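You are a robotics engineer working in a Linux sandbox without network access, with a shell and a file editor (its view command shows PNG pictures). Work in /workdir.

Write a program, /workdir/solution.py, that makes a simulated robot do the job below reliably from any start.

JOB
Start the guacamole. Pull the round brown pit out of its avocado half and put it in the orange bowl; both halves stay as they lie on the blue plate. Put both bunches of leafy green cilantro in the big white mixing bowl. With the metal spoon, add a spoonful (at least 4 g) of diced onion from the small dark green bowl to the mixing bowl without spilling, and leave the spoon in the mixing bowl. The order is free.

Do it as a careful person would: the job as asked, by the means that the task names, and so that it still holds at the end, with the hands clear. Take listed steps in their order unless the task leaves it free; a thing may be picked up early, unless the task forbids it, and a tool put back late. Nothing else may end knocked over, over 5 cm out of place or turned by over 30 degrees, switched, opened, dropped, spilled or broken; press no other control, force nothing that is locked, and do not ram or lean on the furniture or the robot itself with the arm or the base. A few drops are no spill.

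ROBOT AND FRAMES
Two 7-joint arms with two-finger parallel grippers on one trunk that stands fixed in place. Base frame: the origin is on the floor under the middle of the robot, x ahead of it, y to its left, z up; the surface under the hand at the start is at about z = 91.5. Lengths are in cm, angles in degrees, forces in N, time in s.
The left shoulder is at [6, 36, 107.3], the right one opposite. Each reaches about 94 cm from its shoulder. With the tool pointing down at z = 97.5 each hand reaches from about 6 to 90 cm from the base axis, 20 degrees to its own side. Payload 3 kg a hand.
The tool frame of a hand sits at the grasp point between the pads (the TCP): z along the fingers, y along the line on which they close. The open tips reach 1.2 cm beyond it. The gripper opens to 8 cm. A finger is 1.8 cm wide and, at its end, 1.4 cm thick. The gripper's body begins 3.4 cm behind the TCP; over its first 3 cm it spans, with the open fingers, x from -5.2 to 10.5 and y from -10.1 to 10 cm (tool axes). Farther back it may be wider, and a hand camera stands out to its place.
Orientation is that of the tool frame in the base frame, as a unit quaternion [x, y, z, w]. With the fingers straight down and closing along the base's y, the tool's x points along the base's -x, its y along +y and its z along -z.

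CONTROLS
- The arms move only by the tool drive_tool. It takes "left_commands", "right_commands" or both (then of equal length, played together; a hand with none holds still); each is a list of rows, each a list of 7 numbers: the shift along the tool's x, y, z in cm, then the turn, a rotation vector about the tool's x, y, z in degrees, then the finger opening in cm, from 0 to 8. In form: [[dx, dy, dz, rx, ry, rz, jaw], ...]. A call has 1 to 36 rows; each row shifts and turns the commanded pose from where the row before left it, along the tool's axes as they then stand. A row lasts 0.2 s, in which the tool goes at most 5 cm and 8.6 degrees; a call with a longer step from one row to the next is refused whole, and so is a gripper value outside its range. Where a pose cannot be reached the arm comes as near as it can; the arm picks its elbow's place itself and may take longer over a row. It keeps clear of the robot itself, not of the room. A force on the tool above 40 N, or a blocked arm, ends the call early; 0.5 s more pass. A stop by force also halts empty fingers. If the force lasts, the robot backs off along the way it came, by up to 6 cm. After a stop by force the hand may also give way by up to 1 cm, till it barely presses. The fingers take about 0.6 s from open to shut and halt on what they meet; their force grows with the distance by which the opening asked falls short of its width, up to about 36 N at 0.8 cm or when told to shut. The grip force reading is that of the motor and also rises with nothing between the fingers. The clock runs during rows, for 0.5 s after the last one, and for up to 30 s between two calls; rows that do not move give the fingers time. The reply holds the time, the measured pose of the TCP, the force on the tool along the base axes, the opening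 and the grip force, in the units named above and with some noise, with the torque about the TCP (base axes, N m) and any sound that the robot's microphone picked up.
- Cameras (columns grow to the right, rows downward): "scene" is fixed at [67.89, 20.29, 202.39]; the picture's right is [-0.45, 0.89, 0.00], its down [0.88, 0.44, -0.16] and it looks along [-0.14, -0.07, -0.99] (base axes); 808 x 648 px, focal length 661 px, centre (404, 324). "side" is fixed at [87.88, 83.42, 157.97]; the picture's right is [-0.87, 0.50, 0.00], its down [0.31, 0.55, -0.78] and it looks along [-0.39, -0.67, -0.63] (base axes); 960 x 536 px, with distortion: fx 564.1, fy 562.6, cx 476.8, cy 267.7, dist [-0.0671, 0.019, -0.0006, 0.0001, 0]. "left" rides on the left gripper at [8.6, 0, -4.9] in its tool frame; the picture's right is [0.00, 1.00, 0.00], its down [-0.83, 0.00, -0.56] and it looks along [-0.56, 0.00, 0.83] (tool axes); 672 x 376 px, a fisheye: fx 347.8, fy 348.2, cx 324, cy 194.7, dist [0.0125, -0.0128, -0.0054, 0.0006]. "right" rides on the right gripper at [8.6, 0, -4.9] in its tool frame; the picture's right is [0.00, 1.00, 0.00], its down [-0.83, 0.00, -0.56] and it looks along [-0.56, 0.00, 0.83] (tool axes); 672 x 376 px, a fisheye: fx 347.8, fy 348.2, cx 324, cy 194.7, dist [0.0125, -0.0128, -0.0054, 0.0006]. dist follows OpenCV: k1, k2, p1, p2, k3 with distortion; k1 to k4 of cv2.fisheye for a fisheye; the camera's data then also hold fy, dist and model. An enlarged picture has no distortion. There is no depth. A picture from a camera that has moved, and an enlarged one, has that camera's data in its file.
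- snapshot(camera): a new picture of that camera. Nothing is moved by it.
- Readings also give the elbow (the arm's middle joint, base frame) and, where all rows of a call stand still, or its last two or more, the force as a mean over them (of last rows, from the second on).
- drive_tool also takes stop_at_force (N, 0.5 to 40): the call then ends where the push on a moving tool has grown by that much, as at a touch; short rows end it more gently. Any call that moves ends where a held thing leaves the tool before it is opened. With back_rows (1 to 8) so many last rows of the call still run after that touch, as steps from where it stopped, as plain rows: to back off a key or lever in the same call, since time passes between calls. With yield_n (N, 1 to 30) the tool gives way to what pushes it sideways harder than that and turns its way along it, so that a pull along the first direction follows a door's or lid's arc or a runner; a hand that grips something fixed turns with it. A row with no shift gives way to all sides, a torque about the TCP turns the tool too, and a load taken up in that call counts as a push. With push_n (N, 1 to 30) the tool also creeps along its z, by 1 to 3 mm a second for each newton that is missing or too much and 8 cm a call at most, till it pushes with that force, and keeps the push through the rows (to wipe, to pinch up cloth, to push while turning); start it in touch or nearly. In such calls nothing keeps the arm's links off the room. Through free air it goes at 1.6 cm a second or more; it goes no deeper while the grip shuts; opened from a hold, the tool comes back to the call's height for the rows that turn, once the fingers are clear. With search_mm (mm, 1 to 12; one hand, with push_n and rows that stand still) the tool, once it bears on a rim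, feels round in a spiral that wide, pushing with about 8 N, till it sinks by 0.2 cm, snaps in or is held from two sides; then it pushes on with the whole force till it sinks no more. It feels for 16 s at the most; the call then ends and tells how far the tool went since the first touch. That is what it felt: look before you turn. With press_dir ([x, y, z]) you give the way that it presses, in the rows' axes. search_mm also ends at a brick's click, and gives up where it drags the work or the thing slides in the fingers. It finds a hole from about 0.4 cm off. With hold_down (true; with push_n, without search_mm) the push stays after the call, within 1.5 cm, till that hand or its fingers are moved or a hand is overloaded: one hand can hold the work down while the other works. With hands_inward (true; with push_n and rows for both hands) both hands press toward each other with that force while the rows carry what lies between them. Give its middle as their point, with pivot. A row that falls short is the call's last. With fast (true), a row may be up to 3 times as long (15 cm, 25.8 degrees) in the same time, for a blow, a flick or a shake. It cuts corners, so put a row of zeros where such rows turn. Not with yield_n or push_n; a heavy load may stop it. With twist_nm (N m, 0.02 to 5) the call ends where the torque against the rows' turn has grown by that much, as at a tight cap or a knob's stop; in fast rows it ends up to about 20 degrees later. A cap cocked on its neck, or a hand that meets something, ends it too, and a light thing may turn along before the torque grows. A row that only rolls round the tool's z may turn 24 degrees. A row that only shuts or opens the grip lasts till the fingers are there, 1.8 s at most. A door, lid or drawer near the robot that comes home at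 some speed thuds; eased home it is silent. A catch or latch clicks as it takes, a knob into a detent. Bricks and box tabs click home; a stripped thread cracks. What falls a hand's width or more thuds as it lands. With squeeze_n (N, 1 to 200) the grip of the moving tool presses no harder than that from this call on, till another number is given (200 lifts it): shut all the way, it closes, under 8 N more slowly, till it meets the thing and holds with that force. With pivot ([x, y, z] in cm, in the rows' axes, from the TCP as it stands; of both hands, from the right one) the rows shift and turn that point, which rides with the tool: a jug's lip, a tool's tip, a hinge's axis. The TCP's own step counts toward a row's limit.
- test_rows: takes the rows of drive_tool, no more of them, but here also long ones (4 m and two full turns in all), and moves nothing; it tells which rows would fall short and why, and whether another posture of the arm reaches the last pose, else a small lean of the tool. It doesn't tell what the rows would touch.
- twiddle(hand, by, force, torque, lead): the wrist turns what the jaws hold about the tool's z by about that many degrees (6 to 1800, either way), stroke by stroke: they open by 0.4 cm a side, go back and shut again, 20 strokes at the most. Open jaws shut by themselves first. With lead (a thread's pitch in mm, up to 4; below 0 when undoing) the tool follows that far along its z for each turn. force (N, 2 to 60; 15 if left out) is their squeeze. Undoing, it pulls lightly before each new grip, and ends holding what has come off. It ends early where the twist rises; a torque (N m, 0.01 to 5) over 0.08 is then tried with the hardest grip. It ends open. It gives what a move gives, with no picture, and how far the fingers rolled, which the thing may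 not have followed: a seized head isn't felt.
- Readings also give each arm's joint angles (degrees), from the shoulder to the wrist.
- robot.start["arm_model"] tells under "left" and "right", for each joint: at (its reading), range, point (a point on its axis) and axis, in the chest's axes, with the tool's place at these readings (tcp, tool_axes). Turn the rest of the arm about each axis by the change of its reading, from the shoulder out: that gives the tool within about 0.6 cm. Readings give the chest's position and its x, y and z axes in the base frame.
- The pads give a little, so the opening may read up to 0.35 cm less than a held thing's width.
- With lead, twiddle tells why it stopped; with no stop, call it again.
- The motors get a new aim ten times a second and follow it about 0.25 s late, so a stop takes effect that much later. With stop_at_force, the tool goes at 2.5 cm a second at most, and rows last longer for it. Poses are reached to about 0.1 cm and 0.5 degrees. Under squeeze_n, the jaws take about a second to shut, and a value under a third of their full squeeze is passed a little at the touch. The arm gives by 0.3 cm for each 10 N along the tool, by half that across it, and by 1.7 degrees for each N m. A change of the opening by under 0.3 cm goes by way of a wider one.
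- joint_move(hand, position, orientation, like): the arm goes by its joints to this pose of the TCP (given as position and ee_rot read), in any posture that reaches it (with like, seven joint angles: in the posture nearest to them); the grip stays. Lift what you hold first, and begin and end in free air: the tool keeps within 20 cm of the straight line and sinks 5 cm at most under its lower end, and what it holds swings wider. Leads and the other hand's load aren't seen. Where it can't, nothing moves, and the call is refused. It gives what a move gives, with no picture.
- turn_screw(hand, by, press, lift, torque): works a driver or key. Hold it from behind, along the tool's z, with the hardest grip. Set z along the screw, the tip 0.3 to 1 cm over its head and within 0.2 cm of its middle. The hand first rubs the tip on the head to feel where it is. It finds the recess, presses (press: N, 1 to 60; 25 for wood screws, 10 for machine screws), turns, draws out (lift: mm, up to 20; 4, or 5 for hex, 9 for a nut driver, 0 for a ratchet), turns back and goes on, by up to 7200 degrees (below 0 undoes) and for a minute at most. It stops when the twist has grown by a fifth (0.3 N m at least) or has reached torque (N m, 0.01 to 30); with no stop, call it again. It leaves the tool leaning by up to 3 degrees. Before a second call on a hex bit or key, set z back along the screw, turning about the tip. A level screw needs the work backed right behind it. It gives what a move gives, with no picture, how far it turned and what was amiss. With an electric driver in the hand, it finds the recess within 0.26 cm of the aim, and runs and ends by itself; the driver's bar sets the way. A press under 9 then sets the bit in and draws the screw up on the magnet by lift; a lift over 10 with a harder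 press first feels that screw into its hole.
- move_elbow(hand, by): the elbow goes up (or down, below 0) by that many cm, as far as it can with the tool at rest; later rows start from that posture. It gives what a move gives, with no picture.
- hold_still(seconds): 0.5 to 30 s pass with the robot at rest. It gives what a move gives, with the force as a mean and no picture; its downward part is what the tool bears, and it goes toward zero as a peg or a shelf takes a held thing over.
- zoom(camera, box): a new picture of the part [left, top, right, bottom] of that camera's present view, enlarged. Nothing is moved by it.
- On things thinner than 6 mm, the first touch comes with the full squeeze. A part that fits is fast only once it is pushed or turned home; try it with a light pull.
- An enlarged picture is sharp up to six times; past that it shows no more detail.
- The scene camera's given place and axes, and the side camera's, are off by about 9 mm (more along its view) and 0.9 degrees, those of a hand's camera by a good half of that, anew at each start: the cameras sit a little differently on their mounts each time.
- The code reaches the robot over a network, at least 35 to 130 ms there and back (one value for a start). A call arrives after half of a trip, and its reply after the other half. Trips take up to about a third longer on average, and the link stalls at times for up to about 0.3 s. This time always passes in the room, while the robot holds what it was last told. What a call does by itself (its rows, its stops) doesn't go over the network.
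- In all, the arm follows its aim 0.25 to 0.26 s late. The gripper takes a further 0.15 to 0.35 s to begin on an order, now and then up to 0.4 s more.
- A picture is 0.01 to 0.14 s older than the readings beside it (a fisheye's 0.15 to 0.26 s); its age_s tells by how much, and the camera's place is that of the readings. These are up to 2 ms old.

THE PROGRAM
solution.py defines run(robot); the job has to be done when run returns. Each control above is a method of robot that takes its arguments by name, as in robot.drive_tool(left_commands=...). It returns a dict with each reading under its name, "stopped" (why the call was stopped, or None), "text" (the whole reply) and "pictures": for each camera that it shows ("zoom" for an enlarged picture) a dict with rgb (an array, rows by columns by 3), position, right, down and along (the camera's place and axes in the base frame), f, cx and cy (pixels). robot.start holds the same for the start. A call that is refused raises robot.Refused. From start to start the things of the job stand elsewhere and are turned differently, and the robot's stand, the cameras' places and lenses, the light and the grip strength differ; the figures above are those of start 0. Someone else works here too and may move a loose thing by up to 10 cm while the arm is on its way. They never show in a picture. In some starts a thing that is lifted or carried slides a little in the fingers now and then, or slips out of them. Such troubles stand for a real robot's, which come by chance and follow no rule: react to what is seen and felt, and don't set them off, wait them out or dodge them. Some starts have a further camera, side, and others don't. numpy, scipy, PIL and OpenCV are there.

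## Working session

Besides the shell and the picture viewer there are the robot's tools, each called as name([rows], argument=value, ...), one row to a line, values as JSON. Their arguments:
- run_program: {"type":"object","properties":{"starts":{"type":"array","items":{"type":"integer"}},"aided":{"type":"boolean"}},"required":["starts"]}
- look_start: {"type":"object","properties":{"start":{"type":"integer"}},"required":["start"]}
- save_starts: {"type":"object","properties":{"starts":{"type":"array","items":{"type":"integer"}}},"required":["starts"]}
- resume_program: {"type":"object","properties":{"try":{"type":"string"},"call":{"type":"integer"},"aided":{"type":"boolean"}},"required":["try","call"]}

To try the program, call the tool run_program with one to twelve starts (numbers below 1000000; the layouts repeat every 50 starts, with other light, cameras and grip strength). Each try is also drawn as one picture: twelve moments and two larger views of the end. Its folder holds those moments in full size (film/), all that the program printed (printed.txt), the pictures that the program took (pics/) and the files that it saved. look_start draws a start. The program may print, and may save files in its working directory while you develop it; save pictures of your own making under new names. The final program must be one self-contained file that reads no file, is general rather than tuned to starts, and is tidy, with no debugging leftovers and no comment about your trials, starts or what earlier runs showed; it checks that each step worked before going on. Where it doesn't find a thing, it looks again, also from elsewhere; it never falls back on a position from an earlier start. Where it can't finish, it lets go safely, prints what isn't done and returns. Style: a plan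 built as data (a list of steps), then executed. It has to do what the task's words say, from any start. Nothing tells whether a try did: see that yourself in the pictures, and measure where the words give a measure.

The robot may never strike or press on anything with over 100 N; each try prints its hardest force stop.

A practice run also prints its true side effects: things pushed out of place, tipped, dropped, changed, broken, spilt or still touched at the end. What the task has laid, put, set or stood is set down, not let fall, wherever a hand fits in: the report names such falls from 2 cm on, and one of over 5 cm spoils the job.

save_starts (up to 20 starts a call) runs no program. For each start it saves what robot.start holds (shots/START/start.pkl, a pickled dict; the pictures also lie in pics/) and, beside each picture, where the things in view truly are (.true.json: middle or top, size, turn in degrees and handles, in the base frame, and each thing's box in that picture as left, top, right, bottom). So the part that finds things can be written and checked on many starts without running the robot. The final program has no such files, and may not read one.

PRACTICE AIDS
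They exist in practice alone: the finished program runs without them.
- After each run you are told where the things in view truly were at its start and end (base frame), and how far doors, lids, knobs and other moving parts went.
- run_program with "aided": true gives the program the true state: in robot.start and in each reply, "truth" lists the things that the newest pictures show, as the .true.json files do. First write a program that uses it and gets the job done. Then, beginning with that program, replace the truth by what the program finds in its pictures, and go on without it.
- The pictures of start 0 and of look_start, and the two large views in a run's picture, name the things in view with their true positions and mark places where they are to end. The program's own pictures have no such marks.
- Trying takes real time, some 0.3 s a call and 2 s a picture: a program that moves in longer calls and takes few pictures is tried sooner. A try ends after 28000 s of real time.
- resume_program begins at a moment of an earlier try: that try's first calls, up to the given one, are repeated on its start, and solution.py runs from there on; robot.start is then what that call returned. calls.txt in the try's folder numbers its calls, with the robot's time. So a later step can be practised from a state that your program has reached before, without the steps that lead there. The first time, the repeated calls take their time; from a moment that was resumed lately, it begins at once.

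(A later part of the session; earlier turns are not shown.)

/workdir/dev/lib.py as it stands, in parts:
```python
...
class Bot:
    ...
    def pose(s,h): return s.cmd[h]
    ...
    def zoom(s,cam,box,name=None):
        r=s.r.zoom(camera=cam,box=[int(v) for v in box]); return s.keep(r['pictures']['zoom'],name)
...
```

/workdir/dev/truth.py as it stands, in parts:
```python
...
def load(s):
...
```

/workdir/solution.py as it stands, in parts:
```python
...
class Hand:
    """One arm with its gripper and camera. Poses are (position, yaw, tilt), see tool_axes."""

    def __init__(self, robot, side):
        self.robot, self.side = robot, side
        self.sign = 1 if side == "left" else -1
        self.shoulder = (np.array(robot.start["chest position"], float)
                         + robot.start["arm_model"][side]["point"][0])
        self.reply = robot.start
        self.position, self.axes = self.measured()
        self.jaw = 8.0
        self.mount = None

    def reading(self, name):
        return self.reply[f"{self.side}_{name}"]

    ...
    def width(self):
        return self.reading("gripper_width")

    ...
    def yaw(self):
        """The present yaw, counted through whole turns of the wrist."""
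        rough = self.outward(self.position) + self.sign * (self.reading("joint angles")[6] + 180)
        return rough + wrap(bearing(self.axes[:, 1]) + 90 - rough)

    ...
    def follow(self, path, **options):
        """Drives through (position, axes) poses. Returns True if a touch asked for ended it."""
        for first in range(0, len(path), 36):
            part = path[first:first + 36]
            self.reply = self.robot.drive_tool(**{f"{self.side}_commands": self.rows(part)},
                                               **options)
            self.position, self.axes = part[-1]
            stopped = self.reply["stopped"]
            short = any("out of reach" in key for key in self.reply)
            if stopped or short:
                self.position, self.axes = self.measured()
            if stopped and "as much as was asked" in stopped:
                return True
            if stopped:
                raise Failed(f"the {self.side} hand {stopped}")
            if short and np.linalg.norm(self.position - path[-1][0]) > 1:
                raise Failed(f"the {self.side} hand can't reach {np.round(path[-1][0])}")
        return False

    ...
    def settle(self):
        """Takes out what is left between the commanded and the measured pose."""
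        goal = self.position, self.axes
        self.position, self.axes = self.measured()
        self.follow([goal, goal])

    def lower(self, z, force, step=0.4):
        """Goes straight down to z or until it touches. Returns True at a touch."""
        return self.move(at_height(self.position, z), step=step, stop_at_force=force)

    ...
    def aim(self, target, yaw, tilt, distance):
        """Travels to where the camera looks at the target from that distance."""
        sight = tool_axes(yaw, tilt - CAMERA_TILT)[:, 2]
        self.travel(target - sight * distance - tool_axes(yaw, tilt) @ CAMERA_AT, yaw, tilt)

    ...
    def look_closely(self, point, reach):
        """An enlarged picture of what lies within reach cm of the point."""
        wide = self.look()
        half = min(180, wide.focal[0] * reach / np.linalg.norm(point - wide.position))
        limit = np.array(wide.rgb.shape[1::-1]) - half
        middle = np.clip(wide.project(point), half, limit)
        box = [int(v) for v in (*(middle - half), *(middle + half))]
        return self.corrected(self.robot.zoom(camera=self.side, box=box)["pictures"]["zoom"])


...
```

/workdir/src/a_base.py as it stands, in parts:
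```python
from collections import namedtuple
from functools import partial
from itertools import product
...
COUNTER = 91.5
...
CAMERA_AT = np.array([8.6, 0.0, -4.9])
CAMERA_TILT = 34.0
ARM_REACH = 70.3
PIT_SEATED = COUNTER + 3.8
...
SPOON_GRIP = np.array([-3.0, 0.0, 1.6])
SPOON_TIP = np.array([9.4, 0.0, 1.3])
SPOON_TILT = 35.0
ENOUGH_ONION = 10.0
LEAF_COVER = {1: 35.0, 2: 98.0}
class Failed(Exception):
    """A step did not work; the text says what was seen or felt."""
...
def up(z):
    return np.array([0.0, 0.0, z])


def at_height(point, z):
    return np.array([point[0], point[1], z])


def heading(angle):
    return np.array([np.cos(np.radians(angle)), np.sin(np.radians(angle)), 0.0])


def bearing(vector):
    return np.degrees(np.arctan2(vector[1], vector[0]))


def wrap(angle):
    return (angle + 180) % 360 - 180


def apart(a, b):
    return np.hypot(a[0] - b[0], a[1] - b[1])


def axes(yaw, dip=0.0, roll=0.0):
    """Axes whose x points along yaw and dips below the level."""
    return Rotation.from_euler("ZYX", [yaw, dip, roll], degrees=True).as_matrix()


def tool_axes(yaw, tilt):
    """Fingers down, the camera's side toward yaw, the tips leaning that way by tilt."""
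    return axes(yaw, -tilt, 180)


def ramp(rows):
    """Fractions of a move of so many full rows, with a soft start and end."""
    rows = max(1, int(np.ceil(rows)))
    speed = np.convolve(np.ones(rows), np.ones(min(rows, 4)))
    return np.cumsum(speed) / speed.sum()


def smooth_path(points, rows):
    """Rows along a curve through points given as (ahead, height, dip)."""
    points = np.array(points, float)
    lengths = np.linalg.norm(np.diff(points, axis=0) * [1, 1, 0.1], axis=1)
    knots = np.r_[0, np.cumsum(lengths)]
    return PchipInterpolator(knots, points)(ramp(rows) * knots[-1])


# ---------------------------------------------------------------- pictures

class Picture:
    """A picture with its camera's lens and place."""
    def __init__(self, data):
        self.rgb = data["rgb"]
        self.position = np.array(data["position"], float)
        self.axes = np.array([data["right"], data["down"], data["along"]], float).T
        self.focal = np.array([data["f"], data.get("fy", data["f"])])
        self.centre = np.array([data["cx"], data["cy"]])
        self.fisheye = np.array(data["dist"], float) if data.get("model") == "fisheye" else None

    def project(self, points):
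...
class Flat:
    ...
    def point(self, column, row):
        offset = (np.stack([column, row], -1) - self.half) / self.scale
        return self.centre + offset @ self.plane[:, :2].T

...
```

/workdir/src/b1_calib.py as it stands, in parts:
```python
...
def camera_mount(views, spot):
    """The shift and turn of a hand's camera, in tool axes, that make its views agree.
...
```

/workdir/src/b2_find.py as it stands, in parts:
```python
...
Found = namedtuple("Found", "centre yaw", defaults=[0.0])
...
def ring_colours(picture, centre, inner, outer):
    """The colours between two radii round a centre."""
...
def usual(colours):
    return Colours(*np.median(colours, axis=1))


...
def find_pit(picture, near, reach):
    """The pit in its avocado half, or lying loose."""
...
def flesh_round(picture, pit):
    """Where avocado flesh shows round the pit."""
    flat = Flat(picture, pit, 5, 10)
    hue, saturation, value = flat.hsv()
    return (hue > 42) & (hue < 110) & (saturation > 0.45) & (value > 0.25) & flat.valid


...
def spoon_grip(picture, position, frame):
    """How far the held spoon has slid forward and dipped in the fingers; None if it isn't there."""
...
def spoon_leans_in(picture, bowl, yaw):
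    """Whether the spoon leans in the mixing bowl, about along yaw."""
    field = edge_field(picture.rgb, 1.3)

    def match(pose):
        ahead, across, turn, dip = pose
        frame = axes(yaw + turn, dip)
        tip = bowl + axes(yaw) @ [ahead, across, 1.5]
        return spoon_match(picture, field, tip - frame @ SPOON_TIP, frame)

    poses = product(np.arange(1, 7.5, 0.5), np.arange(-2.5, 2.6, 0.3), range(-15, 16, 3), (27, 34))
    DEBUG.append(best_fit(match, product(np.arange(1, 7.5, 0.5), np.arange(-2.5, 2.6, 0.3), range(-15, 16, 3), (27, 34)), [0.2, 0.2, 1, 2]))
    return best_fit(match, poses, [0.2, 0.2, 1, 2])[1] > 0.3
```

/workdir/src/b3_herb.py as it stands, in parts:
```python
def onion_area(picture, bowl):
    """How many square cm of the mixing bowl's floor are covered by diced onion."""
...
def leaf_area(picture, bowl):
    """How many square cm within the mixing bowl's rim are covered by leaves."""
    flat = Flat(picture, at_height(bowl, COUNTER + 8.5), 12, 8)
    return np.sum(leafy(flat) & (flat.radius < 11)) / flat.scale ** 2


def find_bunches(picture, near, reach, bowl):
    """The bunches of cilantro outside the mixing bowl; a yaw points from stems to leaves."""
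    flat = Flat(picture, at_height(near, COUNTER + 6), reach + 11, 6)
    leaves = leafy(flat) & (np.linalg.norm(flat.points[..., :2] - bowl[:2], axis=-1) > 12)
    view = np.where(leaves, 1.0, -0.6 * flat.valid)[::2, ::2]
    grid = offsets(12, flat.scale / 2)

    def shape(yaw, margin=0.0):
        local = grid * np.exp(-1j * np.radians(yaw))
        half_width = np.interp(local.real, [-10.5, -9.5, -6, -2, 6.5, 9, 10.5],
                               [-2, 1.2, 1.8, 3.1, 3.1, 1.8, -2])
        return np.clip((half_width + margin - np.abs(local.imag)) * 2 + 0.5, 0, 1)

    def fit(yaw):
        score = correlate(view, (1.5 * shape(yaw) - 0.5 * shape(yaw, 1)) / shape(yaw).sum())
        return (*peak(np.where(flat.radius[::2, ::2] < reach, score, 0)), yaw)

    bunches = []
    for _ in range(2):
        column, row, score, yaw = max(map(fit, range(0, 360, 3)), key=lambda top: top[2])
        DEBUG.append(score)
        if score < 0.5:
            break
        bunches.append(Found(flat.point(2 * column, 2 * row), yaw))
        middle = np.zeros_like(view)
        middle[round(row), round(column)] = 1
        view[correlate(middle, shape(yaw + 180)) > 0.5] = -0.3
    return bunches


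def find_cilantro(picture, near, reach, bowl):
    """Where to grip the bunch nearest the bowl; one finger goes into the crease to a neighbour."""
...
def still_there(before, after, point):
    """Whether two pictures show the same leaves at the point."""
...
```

```bash
cd /workdir; sed -i 's/\[0.2, 0.2, 1, 2\])\[1\] > 0.3/[0.2, 0.2, 1, 2])[1] > 0.38/; /DEBUG.append(best_fit(match, product/d' src/b2_find.py
cat > src/c_hand.py <<'EOF'
# ---------------------------------------------------------------- hands

# What a hand carries decides how high it travels and how many cm a row.
Load = namedtuple("Load", "name lane pace")
EMPTY = Load(None, COUNTER + 18, 4.0)
PIT = Load("pit", COUNTER + 13, 2.5)
LEVEL_SPOON = Load("spoon by the neck", COUNTER + 9.5, 2.5)
BARE_SPOON = Load("spoon", COUNTER + 14, 2.5)
FULL_SPOON = Load("spoon", COUNTER + 11, 1.2)
BUNCH = Load("cilantro", COUNTER + 18, 2.5)


class Hand:
    """One arm with its gripper and camera. Poses are (position, yaw, tilt), see tool_axes."""

    def __init__(self, robot, side):
        self.robot, self.side = robot, side
        self.sign = 1 if side == "left" else -1
        self.shoulder = (np.array(robot.start["chest position"], float)
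                         + robot.start["arm_model"][side]["point"][0])
        self.reply = robot.start
        self.position, self.axes = self.measured()
        self.jaw = 8.0
        self.load, self.source = EMPTY, None
        self.mount, self.picture = None, None

    def reading(self, name):
        return self.reply[f"{self.side}_{name}"]

    def measured(self):
        return (np.array(self.reading("position"), float),
                Rotation.from_quat(self.reading("ee_rot")).as_matrix())

    @property
    def width(self):
        return self.reading("gripper_width")

    @property
    def tilt(self):
        return np.degrees(np.arcsin(self.axes[2, 0]))

    @property
    def yaw(self):
        """The present yaw, counted through whole turns of the wrist."""
        rough = self.outward(self.position) + self.sign * (self.reading("joint angles")[6] + 180)
        return rough + wrap(bearing(self.axes[:, 1]) + 90 - rough)

    def outward(self, point):
        return bearing(point - self.shoulder)

    def wound(self, point, yaw, tilt):
        """The nearest yaw within the wrist's range at that point, counted through whole turns."""
        low, high = -22 + 0.45 * max(tilt, 0), 292 + 0.9 * max(tilt, 0)
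        split = (low + high) / 2 - 180
        turn = (self.sign * (yaw - self.outward(point)) - split) % 360 + split
        return self.outward(point) + self.sign * np.clip(turn, low, high)

    def can_turn_to(self, point, yaw):
        return abs(wrap(self.wound(point, yaw, 0) - yaw) - self.sign * 0) + \
            abs(wrap(self.wound(point, yaw, SPOON_TILT) - yaw)) < 1

    def reaches(self, position, yaw, tilt):
        way = position - self.shoulder
        along = way @ tool_axes(yaw, tilt)[:, 2]
        return np.hypot(along - 20.7, np.sqrt(way @ way - along ** 2) - 8.8) < ARM_REACH

    def within_reach(self, position, yaw, tilt):
        """The position, drawn toward the shoulder as far as that pose needs."""
        nearer = [position - heading(self.outward(position)) * cm for cm in np.arange(0, 30, 0.5)]
        return next((p for p in nearer if self.reaches(p, yaw, tilt)), position)

    def least_tilt(self, position, yaw):
        return next((tilt for tilt in range(50) if self.reaches(position, yaw, tilt)), 50)

    def rows(self, path):
        rows, position, frame = [], self.position, self.axes
        for goal, goal_frame in path:
            turn = Rotation.from_matrix(frame.T @ goal_frame).as_rotvec(degrees=True)
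            rows.append([float(v) for v in (*(frame.T @ (goal - position)), *turn, self.jaw)])
            position, frame = goal, goal_frame
        return rows

    def follow(self, path, **options):
        """Drives through (position, axes) poses. Returns True if a touch asked for ended it."""
        for first in range(0, len(path), 36):
            part = path[first:first + 36]
            self.reply = self.robot.drive_tool(**{f"{self.side}_commands": self.rows(part)},
                                               **options)
            self.position, self.axes = part[-1]
            stopped = self.reply["stopped"]
            short = any("out of reach" in key for key in self.reply)
            if stopped or short:
                self.position, self.axes = self.measured()
            if stopped and "as much as was asked" in stopped:
                return True
            if stopped:
                raise Failed(f"the {self.side} hand {stopped}")
            if short and np.linalg.norm(self.position - part[-1][0]) > 1:
                raise Failed(f"the {self.side} hand can't reach {np.round(part[-1][0])}")
        return False

    def line(self, goal, yaw, tilt, pace):
        start, first_yaw, first_tilt = self.position, self.yaw, self.tilt
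        turn = np.hypot(yaw - first_yaw, tilt - first_tilt)
        rows = max(np.linalg.norm(goal - start) / pace, turn / min(7.5, 3 * pace))
        return [(start + (goal - start) * f,
                 tool_axes(first_yaw + (yaw - first_yaw) * f, first_tilt + (tilt - first_tilt) * f))
                for f in ramp(rows)]

    def move(self, goal, yaw=None, tilt=None, pace=None, **options):
        """A straight move. Returns True if a touch asked for ended it."""
        tilt = self.tilt if tilt is None else tilt
        yaw = self.yaw if yaw is None else self.wound(goal, yaw, tilt)
        return self.follow(self.line(goal, yaw, tilt, pace or self.load.pace), **options)

    def rise(self, z):
        if z > self.position[2] + 0.5:
            self.move(self.within_reach(at_height(self.position, z), self.yaw, self.tilt))

    def travel(self, goal, yaw, tilt):
        """A move that passes over everything on the counter."""
        yaw, above = self.wound(goal, yaw, tilt), goal
        if apart(goal, self.position) > 3 or abs(yaw - self.yaw) > 15:
            self.rise(self.load.lane)
            above = self.within_reach(at_height(goal, max(goal[2], self.load.lane)), yaw, tilt)
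        path = self.line(above, yaw, tilt, self.load.pace)
        path += [(above + (goal - above) * f, path[-1][1])
                 for f in ramp(np.linalg.norm(goal - above) / self.load.pace)]
        self.follow(path + path[-1:])

    def settle(self):
        """Takes out what is left between the commanded and the measured pose."""
        goal = self.position, self.axes
        self.position, self.axes = self.measured()
        self.follow([goal, goal])

    def lower(self, z, force, pace=0.4):
        """Goes straight down to z or until it touches. Returns True at a touch."""
        return self.move(at_height(self.position, z), pace=pace, stop_at_force=force)

    def open(self, jaw=8.0):
        self.jaw, self.load = min(jaw, 8.0), EMPTY
        self.follow([(self.position, self.axes)])

    def grip(self, load, narrowest, widest, force=200):
        """Shuts the fingers and checks by their width that they hold the load."""
        was, self.jaw = self.jaw, 0.0
        for _ in range(4):
            before = self.width
            with suppress(Failed):
                self.follow([(self.position, self.axes)], squeeze_n=force)
                if abs(self.width - before) < 0.1:
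                    break
        if not narrowest < self.width < widest:
            width = self.width
            self.open(was)
            raise Failed(f"the fingers shut to {width:.1f} cm on the {load.name}")
        self.load, self.source = load, (self.position, self.yaw, self.tilt, self.width)

    def holds(self):
        return self.load is not EMPTY and self.width > 0.5 * self.source[3]

    def check_hold(self):
        if not self.holds():
            raise Failed(f"the {self.load.name} is no longer in the fingers")

    def put_back(self):
        """Sets what it holds down where it was taken."""
        position, yaw, tilt, width = self.source
        self.travel(position + up(6), yaw, tilt)
        self.lower(position[2], 3)
        self.open(width + 1.5)

    def park(self):
        spot = self.shoulder + [29, 12 * self.sign, 19]
        if np.linalg.norm(spot - self.position) > 1:
            self.travel(spot, 180, 0)

    def aim(self, target, yaw, tilt, distance):
        """Travels to where the camera looks at the target from that distance."""
        sight = tool_axes(yaw, tilt - CAMERA_TILT)[:, 2]
        position = target - sight * distance - tool_axes(yaw, tilt) @ CAMERA_AT
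        self.travel(self.within_reach(position, yaw, tilt), yaw, tilt)

    def corrected(self, data):
        picture = Picture(data)
        if self.mount is not None:
            frame = self.measured()[1]
            picture.position += frame @ self.mount[:3]
            picture.axes = Rotation.from_rotvec(frame @ self.mount[3:]).as_matrix() @ picture.axes
        return picture

    def look(self):
        self.picture = self.corrected(self.robot.snapshot(camera=self.side)["pictures"][self.side])
        return self.picture

    def look_closely(self, point, reach):
        """An enlarged picture of what lies within reach cm of the point."""
        wide = self.picture
        half = min(180, wide.focal[0] * reach / np.linalg.norm(point - wide.position))
        middle = np.clip(wide.project(point), half, np.array(wide.rgb.shape[1::-1]) - half)
        box = [int(v) for v in (*(middle - half), *(middle + half))]
        return self.corrected(self.robot.zoom(camera=self.side, box=box)["pictures"]["zoom"])


EOF
sed -i 's/^from functools import partial$/from contextlib import suppress\nfrom functools import partial/; /^SAFE_Z/d' src/a_base.py
python3 - <<'EOF'
s=open('/workdir/src/c_hand.py').read()
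s=s.replace('''        return abs(wrap(self.wound(point, yaw, 0) - yaw) - self.sign * 0) + \\
            abs(wrap(self.wound(point, yaw, SPOON_TILT) - yaw)) < 1''','''        """Whether the wrist can take that yaw at the point, at any tilt."""
        return (self.sign * (yaw - self.outward(point)) + 3) % 360 < 290''')
open('/workdir/src/c_hand.py','w').write(s)
EOF
cat > src/d_job.py <<'EOF'
# ---------------------------------------------------------------- the job

# Paths of the spoon's tip as (cm ahead of the bowl's middle, cm over the counter, dip).
OVER_BOWL = (2.0, 14.0, 0)
DIVE = [OVER_BOWL, (-1.0, 10.0, 40), (-2.0, 5.5, 60)]
SCOOP = [DIVE[-1], (-1.4, 2.4, 58), (-0.1, 1.55, 47), (1.4, 1.7, 35), (2.4, 2.6, 23),
         (2.5, 4.0, 12), (2.3, 5.9, -3)]
SHAKE = [(-3, 8), (-3, 15), (-3, 8), (-3, 0), (-3, -8), (-3, -15), (-3, -8), (-3, 0),
         (4, 0), (11, 0), (4, 0), (-3, 0)]
CARRY = (2.4, 12.3, -3)
POUR = [CARRY, (2.0, 8.0, 18), (1.2, 5.0, 31), (0.3, 3.2, 42), (-0.7, 3.0, 55), (-1.5, 3.5, 64)]
WITHDRAW = [POUR[-1], (0.0, 10.0, 40), OVER_BOWL]
LAY = [OVER_BOWL, (3.5, 7.0, 22), (4.6, 3.0, 30), (5.0, 1.3, 32)]


class Job:
    """What is known about the counter, and the actions and checks of the plan."""

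    def __init__(self, robot):
        self.robot = robot
        self.hands = [Hand(robot, "left"), Hand(robot, "right")]
        self.hand = self.hands[0]
        self.places = {}
        self.course = None
        self.slide, self.sag = 0.0, 0.0
        self.onion = 0.0
        self.finders = {
            "mixing bowl": (find_mixing_bowl, None, 80),
            "onion bowl": (find_onion_bowl, "mixing bowl", 40),
            "orange bowl": (find_orange_bowl, "mixing bowl", 60),
            "plate": (find_plate, "mixing bowl", 40),
            "pit": (find_pit, "plate", 30),
            "spoon": (find_spoon, "onion bowl", 32),
            "cilantro": (lambda *view: find_cilantro(*view, self.at("mixing bowl")),
                         "mixing bowl", 62),
        }

    # ------------------------------------------------------------ looking

    def at(self, name):
        return self.places[name].centre

    def nearest(self, name):
        return min(self.hands, key=lambda hand: apart(hand.shoulder, self.at(name)))

    def scene(self):
        return Picture(self.robot.snapshot(camera="scene")["pictures"]["scene"])

    def wide_views(self):
        """Pictures of the whole counter: from the fixed camera, then from the hands."""
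        for hand in self.hands:
            hand.park()
        yield self.scene()
        for hand in self.hands:
            for turn, out in product((-30, 10, 50), (48, 30)):
                way = hand.sign * turn
                hand.travel(hand.shoulder + out * heading(way) + up(20), way + 180, 10)
                yield hand.look()
            hand.park()
            yield self.scene()

    def survey(self, *names):
        """Finds the things roughly, each beside one that is already known."""
        missing = [name for name in self.finders if name in names]
        for picture in self.wide_views():
            for name in list(missing):
                finder, beside, reach = self.finders[name]
                if beside is None or beside in self.places:
                    near = self.at(beside) if beside else np.array([60.0, 0.0, COUNTER])
                    found = finder(picture, near, reach)
                    if found:
                        self.places[name] = found
                        missing.remove(name)
            if not missing:
                return
        raise Failed(f"no camera shows the {' or the '.join(missing)}")

    def spot(self, name, picture, reach=13):
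        found = self.finders[name][0](picture, self.at(name), reach)
        DEBUG_NOTE(self, name, found)
        if found:
            self.places[name] = found
        return found

    def sight(self, name):
        """Finds a thing with the hand's camera, backing off for a wider view if need be."""
        hand = self.hand
        for lift in (0, 9, 9):
            hand.rise(hand.position[2] + lift)
            if self.spot(name, hand.look()):
                return
        if not self.spot(name, self.scene(), 25):
            raise Failed(f"the {name} isn't where it was")

    def approach(self, name, pose_for, slack):
        """Goes to the pose that suits a thing until a look from there shows it as expected."""
        for _ in range(5):
            expected = self.places[name]
            position, yaw, tilt = pose_for(expected)
            self.hand.travel(position, yaw, tilt)
            self.sight(name)
            seen = self.places[name]
            if (apart(seen.centre, expected.centre) < slack and abs(wrap(seen.yaw - expected.yaw)) < 12
                    and self.hand.position[2] < position[2] + 1):
                return seen
        raise Failed(f"the {name} can't be pinned down")

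    def look_down_on(self, name, distance):
        """Finds a thing exactly from straight above, and leaves the camera there."""
        hand = self.hand
        for _ in range(3):
            centre = self.at(name)
            yaw = hand.outward(centre) + 10 * hand.sign
            hand.aim(centre, yaw, CAMERA_TILT, distance)
            height = hand.position[2]
            self.sight(name)
            if apart(centre, self.at(name)) < 4 and hand.position[2] < height + 1:
                return hand.picture
        raise Failed(f"the {name} can't be pinned down")

    def use(self, hand):
        """Gives the counter to this hand and, the first time, measures how its camera sits."""
        for other in self.hands:
            if other is not hand:
                other.park()
        self.hand = hand
        for shift in (0, 10):
            if hand.mount is None:
                spot = self.at("onion bowl") + shift * heading(
                    bearing(self.at("orange bowl") - self.at("onion bowl")))
                across, views = heading(hand.outward(spot) + 90), []
                for turn, tilt, aside, distance in ((180, 0, -6, 30), (180, 0, 6, 30),
                                                    (100, 17, 0, 25), (20, 34, 0, 28)):
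                    hand.aim(spot + aside * across, hand.outward(spot) + hand.sign * turn,
                             tilt, distance)
                    hand.settle()
                    views.append((hand.look(), hand.measured()[1]))
                hand.mount = camera_mount(views, spot)
                DEBUG_NOTE(self, "mount", hand.mount)
        if hand.mount is None:
            hand.mount = np.zeros(6)
        return hand

    def find_things(self):
        self.survey("mixing bowl", "onion bowl", "orange bowl", "plate")

    def things_are_found(self):
        return all(name in self.places for name in ("mixing bowl", "onion bowl", "orange bowl"))

    # ------------------------------------------------------------ the pit

    def take_pit(self):
        self.survey("plate", "pit", "orange bowl")
        hand = self.use(self.nearest("mixing bowl"))
        bowl = self.at("mixing bowl")
        hand.jaw = 4.2 if self.at("pit")[2] == PIT_SEATED else 5.5
        pit = self.approach("pit", lambda pit: (pit.centre + up(9), bearing(pit.centre - bowl) + 8, 0),
                            0.8).centre
        seated = pit[2] == PIT_SEATED
        hand.move(pit + up(3.6))
        hand.settle()
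        hand.lower(pit[2] + 0.3 * seated, 3, 0.3)
        if (hand.position[2] > pit[2] + 1.5 or not self.spot("pit", hand.look())
                or apart(self.at("pit"), pit) > 1.5):
            raise Failed("the pit isn't between the fingers")
        if seated:
            hand.move(hand.position - up(0.15))
        hand.grip(PIT, 2.6, 3.9)
        before = flesh_round(hand.look(), pit)
        hand.move(hand.position + up(2), pace=0.5)
        hand.check_hold()
        after = flesh_round(hand.look(), pit + up(2))
        DEBUG_NOTE(self, "flesh", (np.sum(before & after), np.sum(before | after)))
        if seated and np.sum(before & after) > 0.7 * np.sum(before | after):
            hand.lower(hand.source[0][2], 3)
            hand.open(4.2)
            raise Failed("the avocado half came up with the pit")

    def put_pit(self):
        hand = self.hand
        yaw = hand.yaw
        bowl = self.approach("orange bowl", lambda bowl: (bowl.centre + up(13), yaw, 0), 3.5).centre
        hand.check_hold()
        hand.move(bowl + up(6.5), pace=2)
        hand.lower(COUNTER + 2, 3)
        if hand.position[2] > COUNTER + 5:
            raise Failed("the pit touched something above the bowl's floor")
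        hand.open(4.5)
        hand.rise(COUNTER + 13)

    def pit_is_in_bowl(self):
        picture = self.look_down_on("orange bowl", 27)
        pit = find_pit(picture, self.at("orange bowl"), 6)
        return bool(pit) and apart(pit.centre, self.at("orange bowl")) < 4.5

    # ------------------------------------------------------------ the spoon

    def room_for_grip(self, spoon, slide):
        """How far the leaning gripper's body would stay from the bowls round the spoon."""
        gaps = []
        for name, radius in (("onion bowl", 5.2), ("orange bowl", 8.5), ("mixing bowl", 14)):
            along, across, _ = (self.at(name) - spoon.centre) @ axes(spoon.yaw)
            outside = np.maximum(np.abs([along + slide + 6.9, across]) - [2.6, 10.2], 0)
            gaps.append(np.hypot(*outside) - radius)
        return min(gaps)

    def hover_over_spoon(self):
        self.hand.jaw = 3.0
        return self.approach("spoon", lambda spoon: (
            spoon.centre + axes(spoon.yaw) @ SPOON_GRIP + up(12), spoon.yaw, SPOON_TILT), 1.0)

    def lower_onto_spoon(self, point, yaw, tilt):
        hand = self.hand
        hand.travel(point + up(5.5), yaw, tilt)
        hand.settle()
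        hand.lower(point[2], 4, 0.5)
        if hand.position[2] > point[2] + 0.5:
            raise Failed("the hand touched something on its way down to the spoon")

    def turn_spoon_round(self, spoon):
        """Turns the spoon end for end with upright fingers, whose body passes over the bowls."""
        hand = self.hand
        neck, height = 0.8 * heading(spoon.yaw), up(2.2)
        first, last = next(
            (yaw, yaw + turn) for yaw, turn in product((spoon.yaw, spoon.yaw + 180), (180, -180))
            if abs(hand.wound(spoon.centre, yaw + turn, 0) - hand.wound(spoon.centre, yaw, 0) - turn) < 50)
        hand.travel(spoon.centre + neck + up(13), first, 0)
        self.lower_onto_spoon(spoon.centre + neck + height, first, 0)
        hand.grip(LEVEL_SPOON, 0.25, 1.5)
        hand.travel(spoon.centre - neck + height + up(3), last, 0)
        hand.check_hold()
        hand.lower(COUNTER + 1.8, 3, 0.3)
        hand.open(3.0)
        self.places["spoon"] = Found(spoon.centre, spoon.yaw + 180)

    def take_spoon(self):
        self.survey("onion bowl", "spoon")
        hand = self.use(self.nearest("mixing bowl"))
        self.look_down_on("onion bowl", 28)
        spoon = self.hover_over_spoon()
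        DEBUG_NOTE(self, "room", [self.room_for_grip(spoon, s) for s in (0, 1.5)] + [self.room_for_grip(Found(spoon.centre, spoon.yaw + 180), s) for s in (0, 1.5)])
        if self.room_for_grip(spoon, 1.5) < 0.3:
            self.turn_spoon_round(spoon)
            spoon = self.hover_over_spoon()
        slide = next((s for s in (0, 0.5, 1.0) if self.room_for_grip(spoon, s) > 0.4), 1.5)
        self.lower_onto_spoon(spoon.centre + axes(spoon.yaw) @ (SPOON_GRIP - [slide, 0, 0.05 * slide]),
                              spoon.yaw, SPOON_TILT)
        hand.grip(BARE_SPOON, 0.55, 1.4)
        self.slide, self.sag = slide, 0.0

    def choose_course(self):
        """The way that the spoon and the bunches point in the mixing bowl."""
        bowl, onion = self.at("mixing bowl"), self.at("onion bowl")
        hand = self.nearest("mixing bowl")
        other = self.nearest("cilantro") if "cilantro" in self.places else hand

        def cost(yaw):
            fine = (abs(wrap(yaw - bearing(bowl - onion))) <= 75,
                    apart(onion - 22 * heading(yaw), hand.shoulder) > 40,
                    hand.can_turn_to(onion, yaw), hand.can_turn_to(bowl, yaw),
                    other.can_turn_to(bowl, yaw))
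            return abs(wrap(yaw - other.outward(bowl))) + 1000 * fine.count(False)

        self.course = min(range(-180, 180, 2), key=cost)

    def spoon_pose(self, bowl, ahead, height, dip, roll=0):
        """The hand's position and axes that bring the spoon's tip there."""
        level = axes(self.course, dip, roll)
        tip = bowl + heading(self.course) * ahead + up(height)
        return (tip - level @ (SPOON_TIP - SPOON_GRIP + [self.slide, 0, 0]),
                level @ tool_axes(0, SPOON_TILT + self.sag))

    def spoon_stand(self, bowl, ahead, height, dip):
        """The same as a position, yaw and tilt."""
        return self.spoon_pose(bowl, ahead, height, dip)[0], self.course, SPOON_TILT + self.sag - dip

    def sweep(self, bowl, path, rows, **options):
        """Leads the spoon's tip along a path. Returns True if a touch asked for ended it."""
        if np.linalg.norm(self.spoon_stand(bowl, *path[0])[0] - self.hand.position) > 0.3:
            self.hand.move(*self.spoon_stand(bowl, *path[0]))
        return self.hand.follow([self.spoon_pose(bowl, *point) for point in smooth_path(path, rows)],
                                **options)

    def hold_spoon_over(self, name, stand, slack):
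        found = self.approach(name, lambda bowl: self.spoon_stand(bowl.centre, *stand), slack)
        self.hand.check_hold()
        return found.centre

    def measure_grip(self):
        """Sees against the white of the mixing bowl how the spoon sits in the fingers."""
        bowl = self.hold_spoon_over("mixing bowl", OVER_BOWL, 3.5)
        grip = spoon_grip(self.hand.picture, *self.hand.measured())
        DEBUG_NOTE(self, "grip", grip)
        if grip is None or not -2.5 < grip[0] < 3 or abs(grip[1]) > 25:
            self.hand.put_back()
            raise Failed("the spoon doesn't sit right in the fingers")
        if abs(grip[0] - self.slide) > 0.6 or abs(grip[1] - self.sag) > 6:
            self.slide, self.sag = grip
        return bowl

    def scoop(self):
        """Takes a spoonful and shakes off, over the bowl, what lies loose. False if it is hindered."""
        hand = self.hand
        bowl = self.hold_spoon_over("onion bowl", OVER_BOWL, 1.0)
        hindered = self.sweep(bowl, DIVE, 10, stop_at_force=6)
        hand.settle()
        moved = self.spot("onion bowl", hand.look()) and apart(self.at("onion bowl"), bowl) > 1.2
        if hindered or moved or self.sweep(bowl, SCOOP, 28, stop_at_force=6):
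            hand.move(*self.spoon_stand(bowl, -1.0, 7.0, 58), pace=0.8)
            return False
        hand.follow([self.spoon_pose(bowl, *SCOOP[-1][:2], dip, roll) for dip, roll in SHAKE])
        hand.load = FULL_SPOON
        hand.move(*self.spoon_stand(bowl, *CARRY))
        return True

    def pour(self):
        hand = self.hand
        bowl = self.hold_spoon_over("mixing bowl", CARRY, 3.5)
        position, yaw, tilt = self.spoon_stand(bowl, *POUR[-1])
        spot = bowl + np.clip(hand.within_reach(position, yaw, tilt) - position, -3.2, 3.2)
        if self.sweep(spot, POUR, 22, stop_at_force=6):
            hand.move(*self.spoon_stand(spot, -1.0, 6.0, 60), pace=0.8)
        hand.load = BARE_SPOON
        self.sweep(spot, WITHDRAW, 10)

    def measure_onion(self):
        hand, bowl = self.hand, self.at("mixing bowl")
        side = np.sign(wrap(hand.outward(bowl) + 180 - self.course))
        hand.travel(*self.spoon_stand(bowl + 8 * heading(self.course + 90 * side), 7, 14, 0))
        self.sight("mixing bowl")
        bowl = self.at("mixing bowl")
        self.onion = onion_area(hand.look_closely(bowl + up(1), 7.5), bowl)
        DEBUG_NOTE(self, "onion area", self.onion)

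    def add_onion(self):
        if self.course is None:
            with suppress(Failed):
                self.spot_cilantro()
            self.choose_course()
        for _ in range(5):
            if self.onion >= ENOUGH_ONION:
                return
            self.measure_grip()
            if self.scoop():
                self.pour()
                self.measure_onion()
        if self.onion < ENOUGH_ONION:
            raise Failed("too little onion has reached the mixing bowl")

    def spot_cilantro(self):
        finder, beside, reach = self.finders["cilantro"]
        found = finder(self.scene(), self.at(beside), reach)
        if found:
            self.places["cilantro"] = found

    def leave_spoon(self):
        hand = self.hand
        self.sweep(self.measure_grip(), LAY, 18, stop_at_force=3)
        if hand.position[2] > COUNTER + 11:
            raise Failed("the spoon touched something above the bowl's floor")
        hand.open(2.2)
        hand.move(hand.position + up(5), pace=1)

    def onion_and_spoon_are_in_bowl(self):
        if self.onion < ENOUGH_ONION:
            return False
        self.hand.aim(self.at("mixing bowl") + up(3), self.course, 30, 24)
        self.sight("mixing bowl")
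        return spoon_leans_in(self.hand.picture, self.at("mixing bowl"), self.course)

    # ------------------------------------------------------------ the cilantro

    def take_bunch(self):
        self.survey("cilantro")
        hand = self.use(self.nearest("cilantro"))
        if self.course is None:
            self.choose_course()
        tilt = np.clip(hand.least_tilt(self.at("mixing bowl") + up(11), self.course) + 9, 25, 35)
        hand.jaw = 8.0
        bunch = self.approach("cilantro", lambda bunch: (at_height(bunch.centre, COUNTER + 20),
                                                         bunch.yaw, tilt), 1.5)
        above = hand.picture
        on_board = usual(ring_colours(above, at_height(bunch.centre, COUNTER), 9, 12)).redness > 0.35
        floor = COUNTER + 2 * on_board
        hand.move(at_height(bunch.centre, floor + 10.5), bunch.yaw, tilt)
        hand.settle()
        if not still_there(above, hand.look(),
                           at_height(bunch.centre + 4 * heading(bunch.yaw), floor + 6.3)):
            raise Failed("the cilantro is no longer under the hand")
        DEBUG_NOTE(self, "still", DEBUG[-1])
        for force in (3, 6):
            if hand.position[2] > floor + 4.7:
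                hand.lower(floor + 3.9, force)
        if hand.position[2] > floor + 4.9:
            raise Failed("the fingers don't get down beside the cilantro")
        hand.move(hand.position + up(0.15))
        hand.grip(BUNCH, 4.0, 7.2, force=SQUEEZE)
        hand.move(at_height(hand.position, BUNCH.lane), pace=1.5)
        hand.check_hold()

    def put_bunch(self, side):
        hand = self.hand
        offset = side * ASIDE * heading(self.course + 90) - 2.5 * heading(self.course)

        def pose_over(bowl):
            position = at_height(bowl.centre + offset, BUNCH.lane)
            return position, self.course, max(hand.least_tilt(position, self.course),
                                              hand.source[2] - 20)

        bowl = self.places["mixing bowl"]
        hand.travel(*pose_over(bowl))
        for picture in (hand.look, self.scene):
            if self.spot("mixing bowl", picture()):
                break
        if apart(self.at("mixing bowl"), bowl.centre) > 1.5:
            hand.travel(*pose_over(self.places["mixing bowl"]))
        hand.check_hold()
        hand.lower(COUNTER + 8, 3, 0.5)
        hand.open(hand.width + 1.5)
        hand.move(hand.position - 6 * hand.axes[:, 2] + up(2), pace=1.2)

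    def bunches_are_in_bowl(self, count):
        hand, bowl = self.hand, self.at("mixing bowl")
        hand.aim(bowl + up(8), hand.outward(bowl) + 5 * hand.sign, 45, 25)
        self.sight("mixing bowl")
        DEBUG_NOTE(self, "leaf area", leaf_area(hand.picture, self.at("mixing bowl")))
        return leaf_area(hand.picture, self.at("mixing bowl")) > LEAF_COVER[count]

    # ------------------------------------------------------------ after trouble

    def free_hand(self):
        """Opens fingers that have lost their load and lifts the hand clear."""
        hand = self.hand
        if not hand.holds():
            hand.open(max(hand.jaw, hand.width + 1.5))
        hand.rise(hand.load.lane)

    def let_go(self):
        if self.hand.holds():
            self.hand.put_back()
        self.free_hand()


SQUEEZE, ASIDE = 5, 3.0

# ---------------------------------------------------------------- the plan

Step = namedtuple("Step", "goal take then check")
TRIES = 4


def make_plan(job):
    return [
        Step("finding the bowls", job.find_things, [], job.things_are_found),
        Step("the pit in the orange bowl", job.take_pit, [job.put_pit], job.pit_is_in_bowl),
        Step("a spoonful of onion and the spoon in the mixing bowl", job.take_spoon,
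             [job.add_onion, job.leave_spoon], job.onion_and_spoon_are_in_bowl),
        Step("the first bunch of cilantro in the mixing bowl", job.take_bunch,
             [partial(job.put_bunch, 1)], partial(job.bunches_are_in_bowl, 1)),
        Step("the second bunch of cilantro in the mixing bowl", job.take_bunch,
             [partial(job.put_bunch, -1)], partial(job.bunches_are_in_bowl, 2)),
    ]


def carry_out(job, step):
    """Tries a step until its check passes. Returns whether it did."""
    troubles = (Failed, job.robot.Refused)
    for _ in range(TRIES):
        try:
            if not job.hand.holds():
                step.take()
            for action in step.then:
                action()
        except troubles as trouble:
            print(f"Trouble with {step.goal}: {trouble}.")
            with suppress(*troubles):
                job.free_hand()
        with suppress(*troubles):
            if not job.hand.holds() and step.check():
                return True
    with suppress(*troubles):
        job.let_go()
    return False


def run(robot):
    job = Job(robot)
    plan = make_plan(job)
    undone = []
    for step in plan:
        if step is not plan[0] and not job.things_are_found() or not carry_out(job, step):
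            undone.append(step.goal)
    for hand in job.hands:
        with suppress(Failed, robot.Refused):
            hand.park()
    print(f"Not done: {'; '.join(undone)}." if undone else "Every step is done and checked.")
EOF
cat > dev/tail.py <<'EOF'


# ---- development only: records pictures and notes
import pickle, sys as _sys
np.set_printoptions(precision=2, suppress=True, linewidth=200)
DEBUG = []
def _log(*a): print(*a, file=open('log.txt', 'a'))
class _Rec:
    def __init__(s, robot): s.r = robot; s.start = robot.start; s.Refused = robot.Refused; s.T = {}; s.n = 0; s.read = robot.start; s.job = None; s.calls = 0
    def __getattr__(s, k):
        f = getattr(s.r, k)
        def call(**kw):
            r = f(**kw); s.calls += 1
            fr = _sys._getframe(1); names = []; hand = None
            while fr:
                me = fr.f_locals.get('self')
                if isinstance(me, Job): s.job = me
                if isinstance(me, Hand) and hand is None: hand = me
                if isinstance(me, (Job, Hand)): names.append(fr.f_code.co_name)
                fr = fr.f_back
            if 'left_position' in r: s.read = r
            T = r.get('truth') or []
            if isinstance(T, dict): T = T['things']
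            if k in ('snapshot', 'zoom'):
                new = {}
                for t in T: new.setdefault(t['name'], []).append(t)
                s.T.update(new); s.n += 1; p = list(r['pictures'].values())[0]
                tag = '-'.join([n for n in names[::-1] if n not in ('look', 'sight', 'approach', 'wide_views', 'hold_spoon_over')][:2])
                pickle.dump({'pic': {**p, 'rgb': cv2.imencode('.png', p['rgb'])[1]}, 'cam': kw['camera'], 'T': dict(s.T), 'mount': hand.mount if hand else None,
                             'read': {a: b for a, b in s.read.items() if a.startswith(('left_', 'right_'))}}, open(f'v{s.n:02d}_{tag}.pk', 'wb'))
                _log(f'#{s.calls} v{s.n:02d}', tag)
            elif hand:
                g = lambda n: r[f'{hand.side}_{n}']
                _log(f'#{s.calls}', r['time_s'], '<'.join(n for n in names if n != 'follow'), np.array(g('position')), 'w', g('gripper_width'), 'F', g('force'), np.round(g('joint angles')).astype(int), r['stopped'] or '', [(a, r[a]) for a in r if 'reach' in a or 'sound' in a or 'heard' in a] or '')
            return r
        return call
_NAMES = {'pit': 'avocado pit', 'onion bowl': 'onion prep bowl', 'orange bowl': 'serving bowl', 'cilantro': 'cilantro bunch'}
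def DEBUG_NOTE(job, name, value):
    T = job.robot.T.get(_NAMES.get(name, name))
    extra = ''
    if T and isinstance(value, Found):
        t = min(T, key=lambda t: apart(t['centre'], value.centre)); extra = f"err {(value.centre - t['centre'])[:2]} yaw {t['yaw']}"
    _log('    NOTE', name, value, extra, DEBUG[-1:] ); DEBUG.clear()
_run = run
def run(robot):
    _run(_Rec(robot))
EOF
cat > build.sh <<'EOF'
#!/bin/bash
cd /workdir
cat src/a_base.py src/b0_util.py src/b1_calib.py src/b2_find.py src/b3_herb.py src/c_hand.py src/d_job.py > /tmp/all.py
if [ "$1" = final ]; then grep -v DEBUG /tmp/all.py | sed 's/column, row, v in/column, row, _ in/' > solution.py; else cat /tmp/all.py dev/tail.py > solution.py; fi
python3 -c "import ast;ast.parse(open('solution.py').read())" && wc -l solution.py
EOF
chmod +x build.sh; ./build.sh
```

```text
1257 solution.py
```

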